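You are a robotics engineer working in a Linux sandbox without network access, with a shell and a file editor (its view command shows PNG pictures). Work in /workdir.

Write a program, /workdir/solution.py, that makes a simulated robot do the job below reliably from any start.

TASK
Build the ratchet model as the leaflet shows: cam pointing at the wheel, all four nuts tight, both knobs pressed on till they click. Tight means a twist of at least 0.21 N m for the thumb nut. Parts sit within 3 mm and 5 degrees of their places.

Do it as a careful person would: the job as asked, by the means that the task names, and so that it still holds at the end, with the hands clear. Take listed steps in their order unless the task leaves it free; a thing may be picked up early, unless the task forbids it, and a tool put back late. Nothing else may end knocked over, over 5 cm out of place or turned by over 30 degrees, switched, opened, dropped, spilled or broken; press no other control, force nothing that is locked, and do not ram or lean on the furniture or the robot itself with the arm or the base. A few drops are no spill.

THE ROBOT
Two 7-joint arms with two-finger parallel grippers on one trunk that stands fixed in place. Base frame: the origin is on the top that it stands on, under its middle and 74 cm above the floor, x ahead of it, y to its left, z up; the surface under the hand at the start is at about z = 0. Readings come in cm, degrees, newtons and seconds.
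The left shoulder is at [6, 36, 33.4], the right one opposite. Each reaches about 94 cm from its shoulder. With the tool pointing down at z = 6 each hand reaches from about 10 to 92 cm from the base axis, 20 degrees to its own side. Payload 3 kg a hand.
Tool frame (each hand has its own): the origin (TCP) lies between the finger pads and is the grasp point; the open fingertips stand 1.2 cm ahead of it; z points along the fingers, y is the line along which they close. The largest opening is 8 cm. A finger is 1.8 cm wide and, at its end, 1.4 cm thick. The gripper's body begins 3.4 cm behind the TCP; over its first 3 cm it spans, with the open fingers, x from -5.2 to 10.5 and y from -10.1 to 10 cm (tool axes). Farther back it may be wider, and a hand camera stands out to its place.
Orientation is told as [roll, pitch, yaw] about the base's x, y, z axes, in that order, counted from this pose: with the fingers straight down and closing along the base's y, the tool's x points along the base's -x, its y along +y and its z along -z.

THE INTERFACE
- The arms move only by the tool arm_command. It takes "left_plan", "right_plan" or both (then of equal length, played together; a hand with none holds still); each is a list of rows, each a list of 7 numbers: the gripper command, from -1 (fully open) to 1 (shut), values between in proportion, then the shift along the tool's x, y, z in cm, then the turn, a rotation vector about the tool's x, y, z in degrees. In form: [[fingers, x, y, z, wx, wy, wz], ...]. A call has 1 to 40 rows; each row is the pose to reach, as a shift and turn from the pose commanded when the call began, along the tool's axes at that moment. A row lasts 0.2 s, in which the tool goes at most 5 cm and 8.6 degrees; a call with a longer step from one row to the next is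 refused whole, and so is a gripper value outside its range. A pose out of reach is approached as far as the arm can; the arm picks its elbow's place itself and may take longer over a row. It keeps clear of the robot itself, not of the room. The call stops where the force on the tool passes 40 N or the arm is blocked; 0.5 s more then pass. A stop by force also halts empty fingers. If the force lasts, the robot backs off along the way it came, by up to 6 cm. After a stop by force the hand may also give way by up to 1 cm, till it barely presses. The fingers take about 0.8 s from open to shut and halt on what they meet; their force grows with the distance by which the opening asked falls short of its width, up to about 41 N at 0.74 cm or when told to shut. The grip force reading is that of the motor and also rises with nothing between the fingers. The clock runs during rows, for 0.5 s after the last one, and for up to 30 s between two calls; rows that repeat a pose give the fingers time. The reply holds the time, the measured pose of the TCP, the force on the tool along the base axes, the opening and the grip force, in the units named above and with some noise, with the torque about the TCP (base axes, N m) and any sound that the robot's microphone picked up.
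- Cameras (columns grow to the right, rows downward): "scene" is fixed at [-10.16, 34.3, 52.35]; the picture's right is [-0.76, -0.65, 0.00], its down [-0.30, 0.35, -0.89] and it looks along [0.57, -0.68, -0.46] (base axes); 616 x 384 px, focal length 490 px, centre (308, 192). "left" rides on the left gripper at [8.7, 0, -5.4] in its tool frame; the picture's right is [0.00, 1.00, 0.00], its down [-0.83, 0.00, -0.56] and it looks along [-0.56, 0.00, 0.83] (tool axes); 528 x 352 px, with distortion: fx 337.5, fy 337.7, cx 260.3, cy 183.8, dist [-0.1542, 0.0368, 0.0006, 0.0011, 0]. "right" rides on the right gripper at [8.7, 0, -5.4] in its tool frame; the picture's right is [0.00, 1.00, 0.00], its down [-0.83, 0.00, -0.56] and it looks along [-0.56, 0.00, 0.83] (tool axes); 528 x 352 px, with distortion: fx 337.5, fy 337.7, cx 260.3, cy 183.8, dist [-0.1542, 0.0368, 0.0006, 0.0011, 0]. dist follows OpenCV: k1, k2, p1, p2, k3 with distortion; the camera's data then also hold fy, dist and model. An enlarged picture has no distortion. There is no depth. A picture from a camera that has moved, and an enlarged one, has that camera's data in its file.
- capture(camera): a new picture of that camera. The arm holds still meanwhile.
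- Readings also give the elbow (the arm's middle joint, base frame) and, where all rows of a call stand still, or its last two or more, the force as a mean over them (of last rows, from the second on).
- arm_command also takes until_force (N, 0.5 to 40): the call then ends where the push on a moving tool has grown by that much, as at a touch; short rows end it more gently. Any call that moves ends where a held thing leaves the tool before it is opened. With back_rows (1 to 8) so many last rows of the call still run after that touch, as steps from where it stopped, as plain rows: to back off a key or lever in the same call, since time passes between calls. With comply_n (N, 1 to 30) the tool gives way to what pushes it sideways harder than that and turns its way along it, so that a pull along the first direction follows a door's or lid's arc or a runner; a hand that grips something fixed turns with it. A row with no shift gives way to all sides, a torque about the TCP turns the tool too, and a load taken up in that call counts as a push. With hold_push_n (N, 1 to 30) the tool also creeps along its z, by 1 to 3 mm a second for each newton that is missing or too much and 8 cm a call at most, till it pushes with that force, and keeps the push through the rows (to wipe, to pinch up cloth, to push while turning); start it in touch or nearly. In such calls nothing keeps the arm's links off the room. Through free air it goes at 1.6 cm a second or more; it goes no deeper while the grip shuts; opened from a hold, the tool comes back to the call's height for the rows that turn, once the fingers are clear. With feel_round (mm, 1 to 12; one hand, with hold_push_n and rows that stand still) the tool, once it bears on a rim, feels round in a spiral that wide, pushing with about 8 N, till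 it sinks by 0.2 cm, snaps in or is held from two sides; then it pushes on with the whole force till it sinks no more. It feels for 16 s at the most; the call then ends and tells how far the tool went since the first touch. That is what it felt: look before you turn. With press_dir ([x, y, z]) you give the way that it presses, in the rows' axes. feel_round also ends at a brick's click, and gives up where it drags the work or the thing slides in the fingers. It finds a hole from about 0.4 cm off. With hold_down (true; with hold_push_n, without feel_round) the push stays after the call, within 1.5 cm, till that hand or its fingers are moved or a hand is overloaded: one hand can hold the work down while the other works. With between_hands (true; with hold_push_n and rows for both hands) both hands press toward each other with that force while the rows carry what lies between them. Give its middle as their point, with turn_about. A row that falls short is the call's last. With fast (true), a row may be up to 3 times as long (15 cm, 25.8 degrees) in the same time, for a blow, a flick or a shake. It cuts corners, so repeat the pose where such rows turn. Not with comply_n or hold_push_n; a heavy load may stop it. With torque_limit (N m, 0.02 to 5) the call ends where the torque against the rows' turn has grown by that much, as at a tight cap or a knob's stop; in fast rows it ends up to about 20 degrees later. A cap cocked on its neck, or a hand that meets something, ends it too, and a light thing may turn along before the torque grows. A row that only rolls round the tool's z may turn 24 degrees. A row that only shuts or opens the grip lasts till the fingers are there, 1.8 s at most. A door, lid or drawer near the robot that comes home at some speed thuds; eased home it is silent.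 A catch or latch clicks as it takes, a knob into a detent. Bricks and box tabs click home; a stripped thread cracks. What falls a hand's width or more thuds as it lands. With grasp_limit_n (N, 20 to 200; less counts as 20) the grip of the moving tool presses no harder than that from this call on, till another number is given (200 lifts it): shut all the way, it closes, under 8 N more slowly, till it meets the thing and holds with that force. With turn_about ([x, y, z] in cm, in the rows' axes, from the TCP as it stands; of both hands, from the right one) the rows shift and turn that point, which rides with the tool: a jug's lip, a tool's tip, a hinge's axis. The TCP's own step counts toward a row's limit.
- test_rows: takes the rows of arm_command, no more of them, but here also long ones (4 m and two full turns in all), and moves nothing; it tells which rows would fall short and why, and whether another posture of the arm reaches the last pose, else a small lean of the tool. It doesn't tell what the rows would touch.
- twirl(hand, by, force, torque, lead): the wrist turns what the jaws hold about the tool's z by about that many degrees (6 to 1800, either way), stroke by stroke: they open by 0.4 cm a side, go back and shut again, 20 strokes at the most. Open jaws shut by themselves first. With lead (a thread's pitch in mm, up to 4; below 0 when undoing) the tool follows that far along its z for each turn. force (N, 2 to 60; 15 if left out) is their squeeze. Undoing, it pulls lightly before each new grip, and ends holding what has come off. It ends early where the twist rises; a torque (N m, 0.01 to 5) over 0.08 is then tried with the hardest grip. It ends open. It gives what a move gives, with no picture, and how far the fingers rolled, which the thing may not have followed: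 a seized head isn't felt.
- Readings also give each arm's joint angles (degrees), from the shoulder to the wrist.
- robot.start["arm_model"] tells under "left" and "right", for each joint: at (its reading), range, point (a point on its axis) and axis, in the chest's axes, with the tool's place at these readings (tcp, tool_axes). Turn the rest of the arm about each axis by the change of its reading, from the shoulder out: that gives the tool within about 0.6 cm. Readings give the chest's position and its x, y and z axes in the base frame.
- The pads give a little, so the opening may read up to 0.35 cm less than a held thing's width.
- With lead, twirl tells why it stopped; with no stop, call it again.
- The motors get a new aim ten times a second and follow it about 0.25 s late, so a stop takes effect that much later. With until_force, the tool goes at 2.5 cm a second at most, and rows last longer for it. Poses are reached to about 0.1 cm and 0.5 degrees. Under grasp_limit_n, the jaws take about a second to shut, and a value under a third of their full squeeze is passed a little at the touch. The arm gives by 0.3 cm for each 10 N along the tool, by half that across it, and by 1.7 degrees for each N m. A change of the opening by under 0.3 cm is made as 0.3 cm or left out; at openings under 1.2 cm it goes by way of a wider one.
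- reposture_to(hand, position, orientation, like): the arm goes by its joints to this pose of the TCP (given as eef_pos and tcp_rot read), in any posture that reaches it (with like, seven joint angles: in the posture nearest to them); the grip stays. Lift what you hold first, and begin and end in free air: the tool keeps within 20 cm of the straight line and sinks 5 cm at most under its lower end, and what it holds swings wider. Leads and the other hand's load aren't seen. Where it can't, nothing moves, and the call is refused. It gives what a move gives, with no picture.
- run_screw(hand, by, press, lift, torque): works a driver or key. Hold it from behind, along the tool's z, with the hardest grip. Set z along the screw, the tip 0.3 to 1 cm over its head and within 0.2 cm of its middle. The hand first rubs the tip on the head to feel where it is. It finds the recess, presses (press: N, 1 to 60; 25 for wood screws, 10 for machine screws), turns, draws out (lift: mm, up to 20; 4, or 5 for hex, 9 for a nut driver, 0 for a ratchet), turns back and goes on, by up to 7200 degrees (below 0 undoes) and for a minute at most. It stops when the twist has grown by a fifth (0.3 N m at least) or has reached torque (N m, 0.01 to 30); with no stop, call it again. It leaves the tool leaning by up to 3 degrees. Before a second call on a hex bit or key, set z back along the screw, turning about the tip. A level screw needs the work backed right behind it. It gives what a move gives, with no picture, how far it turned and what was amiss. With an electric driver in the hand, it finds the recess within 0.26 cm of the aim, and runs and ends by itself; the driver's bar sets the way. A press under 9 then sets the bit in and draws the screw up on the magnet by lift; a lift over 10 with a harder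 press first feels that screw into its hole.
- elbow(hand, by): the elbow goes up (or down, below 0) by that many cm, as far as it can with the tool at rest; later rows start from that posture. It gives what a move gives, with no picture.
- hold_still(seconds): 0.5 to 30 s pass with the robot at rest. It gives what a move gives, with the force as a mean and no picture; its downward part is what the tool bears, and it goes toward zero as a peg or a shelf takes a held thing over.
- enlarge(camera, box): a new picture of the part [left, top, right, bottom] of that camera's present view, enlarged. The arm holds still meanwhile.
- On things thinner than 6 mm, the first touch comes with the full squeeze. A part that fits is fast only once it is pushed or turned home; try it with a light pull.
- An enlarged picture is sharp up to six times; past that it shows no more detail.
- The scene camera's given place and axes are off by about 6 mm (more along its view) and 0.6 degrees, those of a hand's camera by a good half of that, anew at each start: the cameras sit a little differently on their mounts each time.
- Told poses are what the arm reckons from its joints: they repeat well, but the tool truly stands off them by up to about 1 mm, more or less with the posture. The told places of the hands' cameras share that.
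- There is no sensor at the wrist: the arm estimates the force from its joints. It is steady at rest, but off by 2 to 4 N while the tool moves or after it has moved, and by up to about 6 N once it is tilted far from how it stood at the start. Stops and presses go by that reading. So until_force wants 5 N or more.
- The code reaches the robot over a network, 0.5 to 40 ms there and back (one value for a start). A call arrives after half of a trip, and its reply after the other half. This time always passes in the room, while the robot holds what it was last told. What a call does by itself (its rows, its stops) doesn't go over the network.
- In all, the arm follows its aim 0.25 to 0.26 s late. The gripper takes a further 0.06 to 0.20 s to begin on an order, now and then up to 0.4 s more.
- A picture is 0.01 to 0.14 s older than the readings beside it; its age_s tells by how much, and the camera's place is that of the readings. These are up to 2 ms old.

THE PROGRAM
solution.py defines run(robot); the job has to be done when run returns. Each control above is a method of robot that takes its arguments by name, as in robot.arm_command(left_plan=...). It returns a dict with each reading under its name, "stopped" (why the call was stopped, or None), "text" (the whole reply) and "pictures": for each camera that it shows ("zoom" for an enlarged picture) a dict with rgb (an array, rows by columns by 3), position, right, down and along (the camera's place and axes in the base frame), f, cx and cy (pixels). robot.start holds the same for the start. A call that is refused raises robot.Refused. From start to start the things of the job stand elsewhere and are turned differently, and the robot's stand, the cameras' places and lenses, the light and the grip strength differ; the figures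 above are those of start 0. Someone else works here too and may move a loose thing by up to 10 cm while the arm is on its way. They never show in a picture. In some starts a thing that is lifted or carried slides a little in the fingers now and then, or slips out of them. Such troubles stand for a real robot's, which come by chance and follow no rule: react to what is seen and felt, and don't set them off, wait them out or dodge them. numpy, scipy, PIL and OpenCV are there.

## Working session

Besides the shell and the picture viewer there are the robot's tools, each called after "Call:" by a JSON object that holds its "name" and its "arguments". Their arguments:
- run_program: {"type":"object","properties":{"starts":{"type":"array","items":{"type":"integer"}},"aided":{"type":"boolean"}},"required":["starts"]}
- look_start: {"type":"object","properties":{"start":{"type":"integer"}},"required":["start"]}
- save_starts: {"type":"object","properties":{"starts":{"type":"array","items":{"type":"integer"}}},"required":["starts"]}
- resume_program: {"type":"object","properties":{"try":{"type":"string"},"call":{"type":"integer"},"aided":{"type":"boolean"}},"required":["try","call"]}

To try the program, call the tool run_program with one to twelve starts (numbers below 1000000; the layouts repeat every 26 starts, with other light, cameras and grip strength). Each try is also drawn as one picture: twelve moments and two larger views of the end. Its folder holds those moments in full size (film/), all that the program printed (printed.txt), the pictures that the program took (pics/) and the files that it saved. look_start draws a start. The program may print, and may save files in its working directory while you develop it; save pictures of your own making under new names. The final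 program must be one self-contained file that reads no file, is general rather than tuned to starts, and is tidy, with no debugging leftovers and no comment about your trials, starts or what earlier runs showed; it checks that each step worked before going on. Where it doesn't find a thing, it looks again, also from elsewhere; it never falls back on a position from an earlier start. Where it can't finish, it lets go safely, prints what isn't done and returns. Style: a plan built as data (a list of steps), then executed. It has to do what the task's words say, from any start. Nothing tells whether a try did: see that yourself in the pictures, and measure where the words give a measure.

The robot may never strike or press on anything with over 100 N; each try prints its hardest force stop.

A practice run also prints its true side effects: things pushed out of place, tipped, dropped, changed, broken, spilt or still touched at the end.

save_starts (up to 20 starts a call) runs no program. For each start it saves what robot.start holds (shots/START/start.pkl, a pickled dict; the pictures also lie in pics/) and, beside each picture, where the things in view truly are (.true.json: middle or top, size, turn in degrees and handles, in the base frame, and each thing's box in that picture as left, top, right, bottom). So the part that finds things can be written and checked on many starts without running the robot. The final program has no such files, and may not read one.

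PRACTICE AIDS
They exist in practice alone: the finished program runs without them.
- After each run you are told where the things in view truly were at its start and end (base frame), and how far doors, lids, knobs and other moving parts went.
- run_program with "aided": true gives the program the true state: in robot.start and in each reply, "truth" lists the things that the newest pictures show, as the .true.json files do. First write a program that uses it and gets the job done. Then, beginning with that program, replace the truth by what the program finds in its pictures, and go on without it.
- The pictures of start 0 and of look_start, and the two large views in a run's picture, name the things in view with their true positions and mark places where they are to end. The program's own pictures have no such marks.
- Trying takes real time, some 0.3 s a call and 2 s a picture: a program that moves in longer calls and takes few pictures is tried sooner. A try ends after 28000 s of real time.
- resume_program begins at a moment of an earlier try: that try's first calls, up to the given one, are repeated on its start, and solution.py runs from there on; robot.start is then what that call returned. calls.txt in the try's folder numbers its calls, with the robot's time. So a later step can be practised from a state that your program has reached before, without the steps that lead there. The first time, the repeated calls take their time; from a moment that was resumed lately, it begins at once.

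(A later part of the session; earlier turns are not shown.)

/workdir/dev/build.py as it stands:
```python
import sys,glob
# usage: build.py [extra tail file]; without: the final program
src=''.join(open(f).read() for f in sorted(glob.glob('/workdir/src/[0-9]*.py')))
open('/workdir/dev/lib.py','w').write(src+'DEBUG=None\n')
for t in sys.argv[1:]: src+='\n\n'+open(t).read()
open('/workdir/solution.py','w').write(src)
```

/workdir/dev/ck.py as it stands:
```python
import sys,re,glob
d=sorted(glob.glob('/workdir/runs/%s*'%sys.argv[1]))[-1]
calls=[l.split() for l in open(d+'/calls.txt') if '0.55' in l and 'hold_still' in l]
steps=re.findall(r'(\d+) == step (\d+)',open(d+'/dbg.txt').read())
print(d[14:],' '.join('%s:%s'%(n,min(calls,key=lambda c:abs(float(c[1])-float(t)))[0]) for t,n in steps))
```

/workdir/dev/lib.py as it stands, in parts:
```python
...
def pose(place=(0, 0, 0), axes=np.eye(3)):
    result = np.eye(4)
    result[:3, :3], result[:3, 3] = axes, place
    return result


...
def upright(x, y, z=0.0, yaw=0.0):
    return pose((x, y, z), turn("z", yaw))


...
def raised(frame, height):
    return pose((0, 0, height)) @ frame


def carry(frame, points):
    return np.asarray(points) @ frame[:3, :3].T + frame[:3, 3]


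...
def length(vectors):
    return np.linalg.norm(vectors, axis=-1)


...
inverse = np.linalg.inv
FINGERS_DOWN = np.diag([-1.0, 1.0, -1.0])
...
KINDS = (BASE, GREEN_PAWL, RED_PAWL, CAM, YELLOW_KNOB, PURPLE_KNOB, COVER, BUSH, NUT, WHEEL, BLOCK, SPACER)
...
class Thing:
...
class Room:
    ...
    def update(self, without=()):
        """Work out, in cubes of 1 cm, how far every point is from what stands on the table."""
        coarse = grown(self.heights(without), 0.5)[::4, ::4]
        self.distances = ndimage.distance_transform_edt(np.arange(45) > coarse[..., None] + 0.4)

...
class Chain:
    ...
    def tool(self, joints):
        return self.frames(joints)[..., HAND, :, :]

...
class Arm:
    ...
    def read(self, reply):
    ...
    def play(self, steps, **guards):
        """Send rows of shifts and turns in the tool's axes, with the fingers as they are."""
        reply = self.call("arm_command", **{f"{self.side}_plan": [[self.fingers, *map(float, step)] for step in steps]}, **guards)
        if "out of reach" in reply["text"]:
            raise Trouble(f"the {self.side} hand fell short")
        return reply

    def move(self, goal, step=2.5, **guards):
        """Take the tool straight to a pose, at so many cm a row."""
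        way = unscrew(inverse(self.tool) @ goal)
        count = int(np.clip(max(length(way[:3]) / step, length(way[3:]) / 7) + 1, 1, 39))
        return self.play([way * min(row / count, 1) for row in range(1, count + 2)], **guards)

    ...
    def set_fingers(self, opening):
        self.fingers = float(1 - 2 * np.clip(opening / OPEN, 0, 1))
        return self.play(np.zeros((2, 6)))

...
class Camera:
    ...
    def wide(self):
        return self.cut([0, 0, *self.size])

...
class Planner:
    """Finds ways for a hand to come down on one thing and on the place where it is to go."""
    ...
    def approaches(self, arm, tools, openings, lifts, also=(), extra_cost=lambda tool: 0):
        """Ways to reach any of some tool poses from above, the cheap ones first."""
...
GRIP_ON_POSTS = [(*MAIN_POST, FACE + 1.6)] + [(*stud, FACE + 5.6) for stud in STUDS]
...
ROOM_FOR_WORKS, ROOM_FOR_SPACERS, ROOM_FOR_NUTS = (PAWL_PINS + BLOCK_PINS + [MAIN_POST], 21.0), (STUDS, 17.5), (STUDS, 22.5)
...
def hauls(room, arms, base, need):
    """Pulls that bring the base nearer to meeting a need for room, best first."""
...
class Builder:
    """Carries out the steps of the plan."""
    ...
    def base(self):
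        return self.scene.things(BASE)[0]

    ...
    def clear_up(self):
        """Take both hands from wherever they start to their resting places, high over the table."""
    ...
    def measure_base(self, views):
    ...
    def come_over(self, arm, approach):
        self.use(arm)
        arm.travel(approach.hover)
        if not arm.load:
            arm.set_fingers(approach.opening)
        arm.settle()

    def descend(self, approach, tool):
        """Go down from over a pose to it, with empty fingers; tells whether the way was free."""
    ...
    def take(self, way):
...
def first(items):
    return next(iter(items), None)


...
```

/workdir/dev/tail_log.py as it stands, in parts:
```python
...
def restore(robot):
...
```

View /workdir/v/a.png

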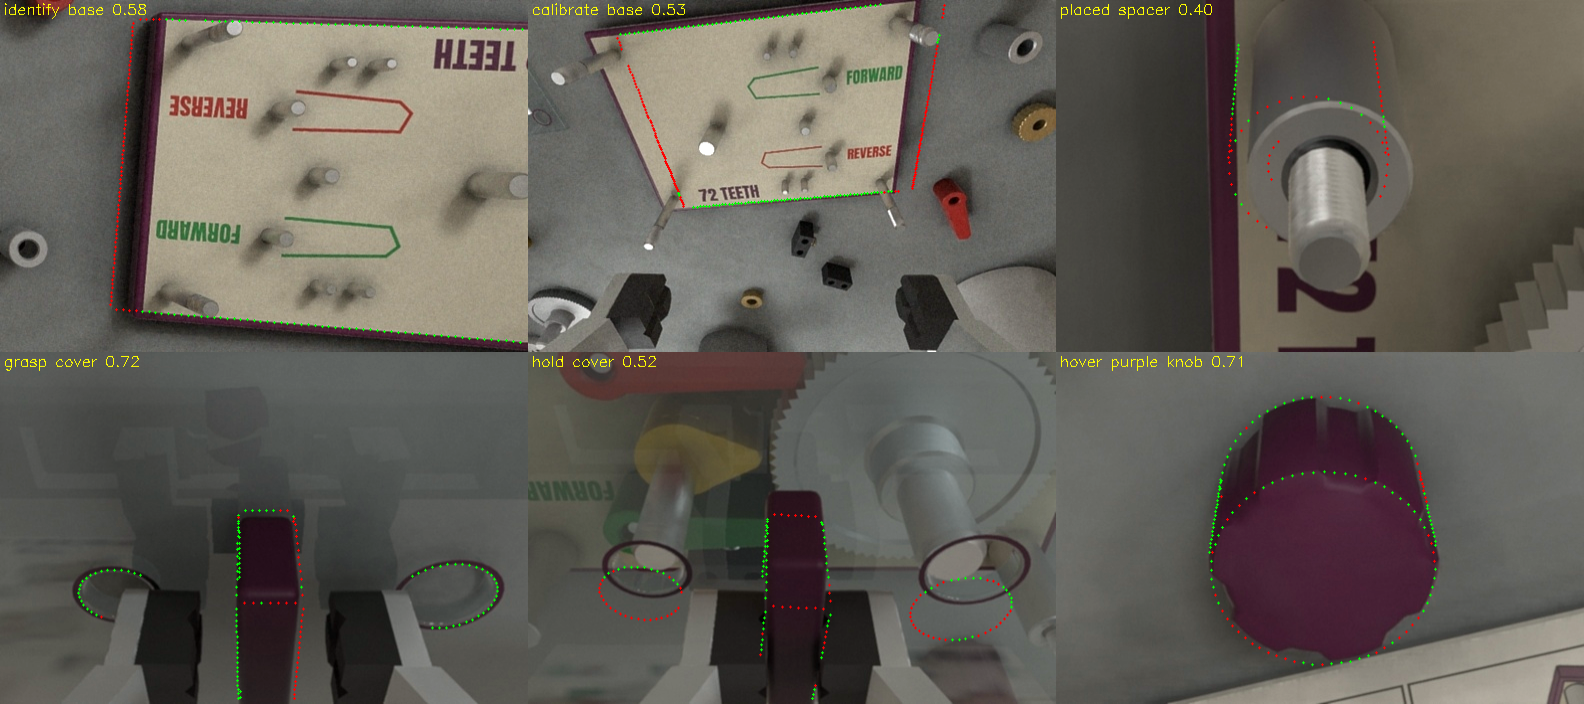

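```bash
cd /workdir; sed -i "s/if '0.55' in l and 'hold_still' in l/if 'hold_still' in l/" dev/ck.py; python3 - <<'E'
s=open('/workdir/dev/ck.py').read()
s=s.replace("steps=re.findall(r'(\\d+) == step (\\d+)',open(d+'/dbg.txt').read())","import pickle; steps=[(c['clock'],c['step']) for c in pickle.load(open(d+'/ckpt.pkl','rb'))]")
open('/workdir/dev/ck.py','w').write(s)
E
python3 dev/ck.py 050_start4; python3 dev/ck.py 050_start7; cat > dev/tail_p.py <<'E'
def run(robot):
    global B
    B,i=restore(robot); base=B.base; haul=first(hauls(B.room,B.arms,base,ROOM_FOR_NUTS)); arm=haul.arm; P=builtins.print
    grip = inverse(base.frame) @ haul.take.tool
    B.come_over(arm, haul.take); B.measure_base([arm.camera.wide()]); B.descend(haul.take, base.frame @ grip); P(haul.shift,arm.tool[:3,3],arm.force)
    way=haul.shift/length(haul.shift)
    def b(): return [(t['centre'],t['yaw'],t['tilt']) for t in robot.capture(camera='right')['truth'] if 'base' in t['name']]
    def step(v,n=4):
        r=arm.play([np.r_[arm.tool[:3,:3].T@v*min(k/n,1),0,0,0] for k in range(1,n+3)]); return '%s%s%s'%((arm.tool[:3,3]-p0).round(2),arm.force.round().astype(int),'S'*bool(r['stopped']))
    for lift,sgn in ((.8,1),(.5,-1),(0,1),(1.2,-1)):
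        p0=arm.tool[:3,3].copy(); r=arm.set_fingers(0); P('lift',lift,arm.width,r['right_finger_force'],step(np.array([0,0,lift])),b())
        P(' '.join(step(sgn*way*.5) for k in range(5)),arm.width,b())
        arm.set_fingers(3); arm.move(pose((*arm.tool[:2,3],p0[2]),haul.take.tool[:3,:3]))
    arm.move(raised(arm.tool,6))
E
python3 dev/build.py dev/tail_log.py dev/tail_p.py
```

```text
050_start4 1:105 2:106 3:134 4:163 5:194 6:220 7:251 8:277 9:306 10:307 11:333 12:359 13:396 14:422 15:512 16:606 17:633 18:755 19:782 20:859 21:888 22:1095 23:1123 24:1200 25:1226 26:1235
050_start7 1:103 2:104 3:136 4:163 5:192 6:223 7:252 8:279 9:306 10:307 11:334 12:363 13:390 14:416 15:446 16:447 17:474 18:551 19:580 20:672 21:700 22:792 23:822 24:924 25:951 26:960 27:1012 28:1021
```

Call:
{"name": "resume_program", "arguments": {"try": "050_start4", "call": 512, "aided": true}}

```text
start 4: the program crashed; ended at 612 s after 0 calls; force stops 0; side effects: none; picture: runs/051_start4/film.png
truly, at the start (base frame, cm): ratchet model base middle [32.5, -52.0, 3.7], turned -90.0 degrees; wide bronze bush middle [20.2, -50.5, 0.5], turned -37.0 degrees; toothed ratchet wheel middle [26.4, -29.3, 2.5], turned -162.0 degrees; green model pawl middle [14.0, -56.1, 1.1], turned -18.0 degrees; red model pawl middle [17.2, -67.0, 1.1], turned -139.0 degrees; yellow selector cam middle [24.9, -17.5, 2.9], turned 125.0 degrees; black spring block middle [30.6, -78.5, 1.1], turned 15.0 degrees; black spring block middle [16.1, -74.2, 1.1], turned -32.0 degrees; cover spacer middle [36.7, -65.3, 1.9], turned -30.0 degrees; cover spacer middle [17.3, -80.8, 1.9], turned -102.0 degrees; cover spacer middle [46.3, -65.7, 1.9], turned -147.0 degrees; cover spacer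 middle [25.3, -69.6, 1.9], turned -145.0 degrees; clear model cover middle [42.0, -23.5, 1.2], turned -89.0 degrees; thumb nut middle [39.6, -70.8, 0.8], turned -134.0 degrees; thumb nut middle [52.4, -76.5, 0.8], turned -79.0 degrees; thumb nut middle [46.6, -70.8, 0.8], turned 132.0 degrees
truly, at the end (base frame, cm): clear model cover middle [54.0, -36.0, 5.6], turned -94.0 degrees; thumb nut middle [52.4, -76.5, 0.8], turned -79.0 degrees; model leaflet middle [63.9, -51.8, 13.3], turned -94.0 degrees
no checkpoint 612.2 [62.88, -39.58, 31.85]
```

```bash
cd /workdir; cat > dev/tail_p.py <<'E'
def run(robot):
    global B
    B=Builder(robot); B.clear_up(); arm=B.arms[0]; P=builtins.print
    c=pickle.load(open('/workdir/v/map22.pkl','rb')); B.room.things=[Thing({k.name:k for k in KINDS}[n],f,su) for n,f,su,_ in c['things']]; B.room.walls=c['walls']; B.room.fixtures=c['fixtures']; B.room.update()
    arm.camera.mount,arm.camera.tint,arm.camera.calibrated=c['cams'][0]; base=B.base
    way=np.array([0.707,0.707,0]); post=GRIP_ON_POSTS[4]
    tools=[upright(*carry(base.frame,post),45+s)@pose(axes=FINGERS_DOWN) for s in (90,270)]
    take=first(Planner(B.room,base).approaches(arm,tools,[3],[4.3],[base])); grip=inverse(base.frame)@take.tool
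    B.come_over(arm, take); B.measure_base([arm.camera.wide()]); B.descend(take, base.frame @ grip); P(arm.tool[:3,3],arm.force)
    def b(): return [(t['centre'],t['yaw'],t['tilt']) for t in robot.capture(camera='right')['truth'] if 'base' in t['name']]
    def step(v,n=4):
        r=arm.play([np.r_[arm.tool[:3,:3].T@v*min(k/n,1),0,0,0] for k in range(1,n+3)]); return '%s%s%s'%((arm.tool[:3,3]-p0).round(1),arm.force.round().astype(int),'S'*bool(r['stopped']))
    for lift,sgn in ((.8,1),(.5,-1),(0,1),(1.2,-1),(.5,1),(.8,-1)):
        p0=arm.tool[:3,3].copy(); r=arm.set_fingers(0); P('lift',lift,arm.width,r['right_finger_force'],step(np.array([0,0,lift])),b())
        P(' '.join(step(sgn*way*.6) for k in range(5)),arm.width,b())
        arm.set_fingers(3); arm.move(pose((*arm.tool[:2,3],p0[2]),take.tool[:3,:3]))
    arm.move(raised(arm.tool,6))
E
python3 dev/build.py dev/tail_log.py dev/tail_p.py
```

```text
(no output)
```

Call:
{"name": "run_program", "arguments": {"starts": [22], "aided": true}}

```text
start 22: the program ran to its end; ended at 106 s after 79 calls; force stops 1, the hardest at 40 N; side effects: none; picture: runs/052_start22/film.png
truly, at the start (base frame, cm): ratchet model base middle [34.9, -12.0, 3.7], turned -93.0 degrees; wide bronze bush middle [12.2, -5.7, 0.5], turned -155.0 degrees; toothed ratchet wheel middle [13.2, 18.7, 2.5], turned -144.0 degrees; green model pawl middle [44.8, -44.7, 1.1], turned -78.0 degrees; red model pawl middle [23.8, -27.7, 1.1], turned 21.0 degrees; yellow selector cam middle [26.2, 16.4, 2.9], turned 168.0 degrees; black spring block middle [15.4, -16.0, 1.1], turned -122.0 degrees; black spring block middle [22.0, -13.5, 1.1], turned -25.0 degrees; cover spacer middle [49.7, -46.8, 1.9],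 turned 180.0 degrees; cover spacer middle [57.1, -41.3, 1.9], turned 3.0 degrees; cover spacer middle [38.3, -28.2, 1.9], turned -49.0 degrees; cover spacer middle [44.2, -37.4, 1.9], turned 9.0 degrees; clear model cover middle [43.8, 14.2, 1.2], turned -90.0 degrees; thumb nut middle [31.8, -32.4, 0.8], turned -101.0 degrees; thumb nut middle [44.9, -32.8, 0.8], turned -89.0 degrees; thumb nut middle [37.2, -41.0, 0.8], turned -57.0 degrees
truly, at the end (base frame, cm): ratchet model base middle [34.7, -12.2, 3.7], turned -92.0 degrees; wide bronze bush middle [12.2, -5.7, 0.5], turned -155.0 degrees; toothed ratchet wheel middle [13.2, 18.7, 2.5], turned -144.0 degrees; green model pawl middle [44.8, -44.7, 1.1], turned -78.0 degrees; red model pawl middle [23.8, -27.7, 1.1], turned 21.0 degrees; yellow selector cam middle [26.2, 16.4, 2.9], turned 168.0 degrees; black spring block middle [15.4, -16.0, 1.1], turned -122.0 degrees; black spring block middle [22.0, -13.5, 1.1], turned -25.0 degrees; cover spacer middle [49.7, -46.8, 1.9], turned 180.0 degrees; cover spacer middle [57.1, -41.3, 1.9], turned 3.0 degrees; cover spacer middle [38.3, -28.2, 1.9], turned -49.0 degrees; cover spacer middle [44.2, -37.4, 1.9], turned 9.0 degrees; clear model cover middle [43.8, 14.2, 1.2], turned -90.0 degrees; thumb nut middle [31.8, -32.4, 0.8], turned -101.0 degrees; thumb nut middle [44.9, -32.8, 0.8], turned -89.0 degrees; thumb nut middle [37.2, -41.0, 0.8], turned -57.0 degrees
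[41.33 -3.24  7.38] [-0.1  1.3  1.7]
lift 0.8 0.73 35.2 [-0.1 -0.1  0.4][ -2  -2 -12] [([34.9, -12.0, 3.8], -93.0, 1)]
[0.3 0.2 0.3][ -3  -4 -13] [0.8 0.7 0.4][ -4  -2 -13] [1.2 1.2 0.3][ -4  -2 -12] [1.6 1.5 0.3][ -4  -4 -13] [2.  2.  0.4][ -4  -4 -12] 0.73 [([36.8, -9.9, 3.8], -94.0, 1)]
lift 0.5 0.73 34.9 [-0.1 -0.1  0. ][ -2  -2 -12] [([36.8, -9.9, 3.7], -94.0, 0)]
[-0.2 -0.1  0.4][ 4  7 -8] [-0.6 -0.6  0.4][ 4  7 -8] [-1.1 -1.   0.4][ 4  8 -7] [-1.5 -1.5  0.4][ 4  9 -8] [-2.  -1.8  0.4][ 3  6 -8] 0.73 [([35.2, -11.8, 3.8], -92.0, 1)]
lift 0 0.72 34.8 [0.2 0.2 0.1][5 6 0] [([35.2, -11.8, 3.7], -92.0, 0)]
[0.2 0.2 0.1][-9 -8  7] [0.4 0.4 0. ][-13 -12   7] [0.7 0.6 0. ][-1  0  1]S [0.9 0.7 0. ][-11 -10   6] [1.2 1.1 0. ][-11 -13   8] 0.72 [([36.0, -10.8, 3.7], -94.0, 0)]
lift 1.2 0.73 34.7 [-0.2 -0.3  0.6][ -2  -2 -12] [([36.2, -10.6, 4.0], -94.0, 2)]
[-0.4 -0.3  1. ][  1   3 -10] [-0.6 -0.7  1.1][  4   6 -10] [-1.1 -1.1  1.1][ 4  8 -8] [-1.6 -1.5  1.1][ 4  6 -9] [-2.  -1.9  1.1][ 4  7 -8] 0.73 [([34.8, -12.2, 4.3], -92.0, 3)]
lift 0.5 0.72 35.1 [0.1 0.2 0.3][ 4  7 -6] [([34.4, -12.4, 3.7], -92.0, 0)]
[0.2 0.2 0.2][-7 -5 -3] [0.6 0.6 0.1][-6 -6 -6] [1.  1.  0.1][-6 -6 -6] [1.5 1.5 0.1][-6 -6 -6] [1.9 1.8 0.1][-7 -6 -4] 0.72 [([36.0, -10.6, 3.7], -93.0, 0)]
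lift 0.8 0.72 35.3 [-0.2 -0.2  0.2][ -4  -2 -13] [([36.1, -10.6, 3.8], -93.0, 1)]
[-0.4 -0.3  0.5][  2   4 -10] [-0.6 -0.6  0.8][ 4  8 -8] [-1.1 -1.   0.7][ 5  8 -8] [-1.5 -1.5  0.7][ 3  7 -7] [-2.  -1.9  0.6][ 4  6 -9] 0.72 [([34.6, -12.3, 4.0], -92.0, 2)]
```

```bash
cd /workdir && wc -l src/* dev/* && cat src/1_basics.py src/2_parts.py src/3_room.py
```

```text
    98 src/1_basics.py
   142 src/2_parts.py
    74 src/3_room.py
   320 src/4_arm.py
   128 src/5_views.py
   224 src/6_fitting.py
   229 src/7_scene.py
   239 src/8_planner.py
   501 src/9_job.py
     6 dev/build.py
     2 dev/cal007.npy
     5 dev/ck.py
    58 dev/fit0.py
    40 dev/haul.py
    65 dev/kin.py
  1956 dev/lib.py
     9 dev/lo.py
    14 dev/maps.py
    19 dev/mont.py
    62 dev/off.py
   250 dev/old_job.py
    19 dev/orc.py
    66 dev/probe_lib.py
    10 dev/ref.py
    17 dev/shape.py
    33 dev/study.py
     7 dev/t.py
    11 dev/t2.py
    16 dev/t3.py
    25 dev/t_cal.py
    17 dev/t_fk.py
    25 dev/t_kin.py
    14 dev/tail_a.py
    66 dev/tail_log.py
    17 dev/tail_p.py
     6 dev/tail_survey.py
    38 dev/why.py
  4828 total
"""Build the ratchet model as its leaflet shows.

The hand cameras survey the table and measure every part against its drawing; the arms move on paths
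checked against what was seen.  The job itself is the list PLAN near the end of the file.
Lengths are in cm, angles in degrees, forces in N; a pose is a 4 x 4 matrix in the base frame.
"""
import itertools
from contextlib import suppress
from dataclasses import dataclass
from functools import cache, cached_property

import cv2
import numpy as np
from scipy import ndimage
from scipy.spatial.transform import Rotation


class Trouble(Exception):
    """Something did not go as planned; the step may be tried again."""


class Refusal(Trouble):
    """The robot would not make a move."""


class Astray(Trouble):
    """A thing is not where it was thought to be."""

    def __init__(self, thing, words="is not where it was"):
        super().__init__(f"the {thing.kind.name} {words}")
        self.thing = thing


class Slipped(Astray):
    def __init__(self, thing):
        super().__init__(thing, "slipped out of the fingers")


# ---------------------------------------------------------------- poses

def pose(place=(0, 0, 0), axes=np.eye(3)):
    result = np.eye(4)
    result[:3, :3], result[:3, 3] = axes, place
    return result


def turn(axis, degrees):
    return Rotation.from_euler(axis, degrees, degrees=True).as_matrix()


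def upright(x, y, z=0.0, yaw=0.0):
    return pose((x, y, z), turn("z", yaw))


def screw(vector):
    """The pose made of a shift and a rotation vector."""
    return pose(vector[:3], Rotation.from_rotvec(vector[3:], degrees=True).as_matrix())


def unscrew(frame):
    return np.r_[frame[:3, 3], Rotation.from_matrix(frame[:3, :3]).as_rotvec(degrees=True)]


def raised(frame, height):
    return pose((0, 0, height)) @ frame


def carry(frame, points):
    return np.asarray(points) @ frame[:3, :3].T + frame[:3, 3]


def yaw_of(frame):
    return np.degrees(np.arctan2(frame[1, 0], frame[0, 0]))


def levelled(frame):
    return upright(*frame[:3, 3], yaw_of(frame))


def tilt_of(frame):
    return np.degrees(np.arccos(np.clip(frame[2, 2], -1, 1)))


def wrapped(degrees):
    return (degrees + 180) % 360 - 180


def length(vectors):
    return np.linalg.norm(vectors, axis=-1)


def apart(a, b):
    """How far two poses lie from each other on the table."""
    return length(a[:2, 3] - b[:2, 3])


inverse = np.linalg.inv
FINGERS_DOWN = np.diag([-1.0, 1.0, -1.0])


# ---------------------------------------------------------------- the drawings of the parts

@dataclass(frozen=True, eq=False)
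class Prism:
    """An upright convex prism.  With low == high it is a flat figure, such as the rim of a bore."""
    outline: np.ndarray
    low: float
    high: float
    radius: float = 0.0    # of a cylinder
    chamfer: float = 0.0   # round a cylinder's top
    shade: tuple = (0, 0, 0)    # how its red, green and blue differ from what is round it, if that is known
    drawn: bool = True     # whether its edges are looked for in pictures
    own: bool = True       # whether it has the part's own colour
    clear: bool = False

    def corners(self, levels=None):
        return np.array([(*xy, z) for z in levels or (self.low, self.high) for xy in self.outline])

    @cached_property
    def faces(self):
        """The outward normals of the faces and their distances from the origin."""
        sides = np.roll(self.outline, -1, axis=0) - self.outline
        normals = np.c_[sides[:, 1], -sides[:, 0], 0 * sides[:, 0]] / length(sides)[:, None]
        limits = (normals[:, :2] * self.outline).sum(1)
        return np.vstack([normals, (0, 0, 1), (0, 0, -1)]), np.r_[limits, self.high, -self.low]


def disc(radius, low, high, x=0.0, y=0.0, **looks):
    angles = np.linspace(0, 2 * np.pi, 20, endpoint=False)
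    return Prism(np.c_[x + radius * np.cos(angles), y + radius * np.sin(angles)], low, high, radius, **looks)


def brick(half_x, half_y, low, high, x=0.0, y=0.0, **looks):
    return Prism(np.array([(1, 1), (-1, 1), (-1, -1), (1, -1)]) * (half_x, half_y) + (x, y), low, high, **looks)


def plate(corners, low, high, **looks):
    return Prism(cv2.convexHull(np.float32(corners))[:, 0].astype(float), low, high, **looks)


DARKER, YELLOWER = (-0.58, -0.58, -0.58), (0, 2.2, -2.0)


def bore(radius, height, x=0.0, y=0.0):
    return disc(radius, height, height, x, y, shade=DARKER, own=False)


@dataclass(frozen=True, eq=False)
class Kind:
    """A kind of part, drawn upright with the origin under its main axis."""
    name: str
    colour: str
    prisms: tuple
    width: float = 0.0      # between the fingers
    tips: float = 0.0       # height of the fingertips over the part's underside
    closing: tuple = ()     # yaws of the tool over the part, best first; none for a round part
    count: int = 1
    spine: tuple = (0,)     # places along its x axis at which it can be pinched
    level: float = 0.0      # height at which the part shows best from above
    sign: tuple = ()        # a colour and the points that have it: tells the part from itself turned round

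    @cached_property
    def height(self):
        return max(prism.high for prism in self.prisms)

    @cached_property
    def middle(self):
        corners = np.vstack([prism.outline for prism in self.prisms if prism.own])
        return np.r_[(corners.min(0) + corners.max(0)) / 2, self.level]

    @cached_property
    def reach(self):
        """How far from its axis it has its own colour."""
        return max(length(prism.outline).max() for prism in self.prisms if prism.own)

    @cached_property
    def extent(self):
        return max(length(prism.outline).max() for prism in self.prisms)


FACE = 1.6
MAIN_POST, CAM_PIN = (-3.8, 0.0), (3.0, 0.0)
PAWL_PINS = [(4.8, 3.0), (4.8, -3.0)]
BLOCK_PINS = [(x, y) for y in (5.2, -5.2) for x in (1.0, 2.6)]
STUDS = [(9.0, 6.0), (9.0, -6.0), (-9.0, -6.0), (-9.0, 6.0)]


def pawl(name, colour, side):
    lever = [(-0.6, 0.8), (-0.6, -0.8), (-5.0, 0.57), (-5.0, -0.57), (-5.38, 0.15 * side)]
    return Kind(name, colour, (disc(0.98, 0, 2.18), plate(lever, 0, 2.18), bore(0.44, 2.13)),
                width=2.0, tips=0.7, closing=(0, 180), level=1.2, spine=(0, -2.2, -4.2))


def post(radius, height, place):
    return disc(radius, FACE, FACE + height, *place, drawn=False, own=False)


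BASE = Kind("base", "cream", (
    brick(10.5, 7.5, 0, FACE, drawn=False, own=False), brick(10.1, 7.1, FACE, FACE, shade=YELLOWER),
    post(0.6, 2.8, MAIN_POST), post(0.4, 1.5, CAM_PIN), *(post(0.4, 1.9, pin) for pin in PAWL_PINS),
    *(post(0.3, 1.5, pin) for pin in BLOCK_PINS), *(post(0.4, 5.7, stud) for stud in STUDS)),
    closing=(0,), level=FACE, sign=("green", [(x, y, FACE) for x in np.arange(6.2, 9.6, 0.1) for y in (2.7, 3, 3.3)]))
BUSH = Kind("bush", "bronze", (disc(1.3, 0.05, 0.95), bore(0.63, 0.88)), width=2.6, tips=0.3, level=0.7)
WHEEL = Kind("wheel", "steel", (
    disc(4.08, 0, 1.2), disc(1.3, 1.2, 2.5), disc(0.8, 2.5, 5.0, chamfer=0.15), disc(3.47, 1.2, 1.2, own=False)),
    width=1.6, tips=3.0, level=1.2)
GREEN_PAWL, RED_PAWL = pawl("green pawl", "green", 1), pawl("red pawl", "red", -1)
CAM = Kind("cam", "yellow", (
    disc(1.29, 0, 2.14), plate([(-0.4, 1.24), (-0.4, -1.24), (-2.33, 0.27), (-2.33, -0.27)], 0, 2.14),
    disc(0.6, 2.14, 5.78, chamfer=0.14, own=False)), width=1.2, tips=3.2, closing=tuple(range(0, 360, 15)), level=1.2)
BLOCK = Kind("spring block", "black", (
    brick(1.48, 0.68, 0, 2.18), brick(0.45, 0.38, 0.65, 1.55, y=-1.07, drawn=False, own=False),
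    bore(0.37, 2.18, x=0.8), bore(0.37, 2.18, x=-0.8)), width=3.0, tips=1.45, closing=(90, 270), count=2, level=1.2,
    spine=(0, 1, -1), sign=("bronze", [(x, y, 1.5) for x in (-0.2, 0, 0.2) for y in (-1.25, -1.35)]))
SPACER = Kind("spacer", "steel", (disc(0.88, 0, 3.76, chamfer=0.02), bore(0.44, 3.69)), width=1.8, tips=2.0, count=4, level=3.8)
COVER = Kind("cover", "purple", (
    brick(10.3, 7.3, 0, 0.3, drawn=False, own=False, clear=True), brick(0.5, 2.5, 0.3, 2.3),
    *(disc(radius, 0.3, 0.3, *place, own=False) for radius, place in
      [(1.06, MAIN_POST), (0.86, CAM_PIN)] + [(0.62, stud) for stud in STUDS])),
    width=1.0, tips=0.7, closing=(90, 270), level=1.3)
NUT = Kind("thumb nut", "bronze", (disc(1.39, 0.54, 1.46), disc(0.8, 0, 0.54, drawn=False), bore(0.44, 1.45)),
           width=2.8, tips=0.35, count=4, level=1.0)
YELLOW_KNOB = Kind("yellow knob", "yellow", (disc(1.26, 0, 2.2, chamfer=0.07),), width=2.6, tips=0.6, level=1.1)
PURPLE_KNOB = Kind("purple knob", "purple", (disc(1.96, 0, 3.16, chamfer=0.06),), width=4.0, tips=1.2, level=1.6)
KINDS = (BASE, GREEN_PAWL, RED_PAWL, CAM, YELLOW_KNOB, PURPLE_KNOB, COVER, BUSH, NUT, WHEEL, BLOCK, SPACER)


@dataclass(eq=False)
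class Thing:
    kind: Kind
    frame: np.ndarray
    support: float = 0.0       # how well it matched when it was found
    seat: np.ndarray = None    # once built in: its pose on the base

    def clearance(self, points):
        """How near to it the nearest of some points comes, counted up to 1 cm."""
        local = carry(inverse(self.frame), points)
        local = local[(length(local[:, :2]) < self.kind.extent + 1) & (local[:, 2] < self.kind.height + 1)]
        faces = (prism.faces for prism in self.kind.prisms if prism.high > prism.low and len(local))
        return min([1.0] + [(local @ normals.T - limits).max(1).min() for normals, limits in faces])


# ---------------------------------------------------------------- what the arms must keep clear of

CORNER, CELL, CELLS = np.array([-10.0, -100.0]), 0.25, (360, 600)    # the map of the table
TALLEST = 28.0      # nothing on the table is taken to be higher
WALL_GAP = 1.5      # from the table's edge to the wall
RAIL_HEIGHT, RAIL_DEPTH = 21.0, 1.2    # from about this height on, a rail may stand out from the wall


def balls_along(start, end, radius, count):
    return [(*point, radius) for point in np.linspace(start, end, count)]


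MAST = np.array([(0, 0, 1.2, 5.2)] + [(x, y, 9.8, 1.3) for x in (6, 4, 2, 0, -3, -6) for y in (-1.6, 1.6)]
                + balls_along((-0.4, -0.3, 5), (-16, 0, 79), 3.3, 26))


def cell_of(points):
    return (np.asarray(points)[..., :2] - CORNER) / CELL


def at_cells(grid, points):
    cells = np.clip(np.rint(cell_of(points)).astype(int), 0, np.array(CELLS) - 1)
    return grid[cells[..., 0], cells[..., 1]]


def grown(grid, by):
    size = 2 * int(round(by / CELL)) + 1
    return cv2.dilate(grid, cv2.getStructuringElement(cv2.MORPH_ELLIPSE, (size, size)))


def fill(image, pixels, value):
    """Paint the convex hull of some pixels."""
    return cv2.fillConvexPoly(image, cv2.convexHull(np.int32(np.clip(pixels, -9999, 9999) * 16)), value, shift=4)


def outline_mask(thing, prism):
    """The cells of the map over which one prism of a thing stands, and the height of its top."""
    corners = carry(thing.frame, prism.corners())
    return fill(np.zeros(CELLS, np.uint8), cell_of(corners)[:, ::-1], 1), corners[:, 2].max()


class Room:
    """Walls, the fixed things on the table and the parts, as far as they have been seen."""

    def __init__(self):
        self.walls = []    # the table's edges along them: (unit normal towards the robot, offset)
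        self.fixtures = np.full(CELLS, TALLEST, np.float32)
        self.things = []
        self.update()

    def heights(self, without=()):
        grid = self.fixtures.copy()
        for thing in self.things:
            for prism in thing.kind.prisms if thing not in without else ():
                if prism.high > prism.low:
                    mask, top = outline_mask(thing, prism)
                    grid = np.maximum(grid, mask * np.float32(top))
        return grid

    def update(self, without=()):
        """Work out, in cubes of 1 cm, how far every point is from what stands on the table."""
        coarse = grown(self.heights(without), 0.5)[::4, ::4]
        self.distances = ndimage.distance_transform_edt(np.arange(45) > coarse[..., None] + 0.4)

    def to_table(self, points):
        index = np.concatenate([points[..., :2] - CORNER, points[..., 2:]], -1)
        inside = ndimage.map_coordinates(self.distances, np.moveaxis(index, -1, 0), order=1, mode="nearest")
        return inside + np.maximum(points[..., 2] - 44, 0) + np.minimum(points[..., 2], 0)

    def to_walls(self, points):
        edges = np.min([points[..., :2] @ normal - offset for normal, offset in self.walls], axis=0)
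        return edges + WALL_GAP - RAIL_DEPTH * (points[..., 2] > RAIL_HEIGHT)
```

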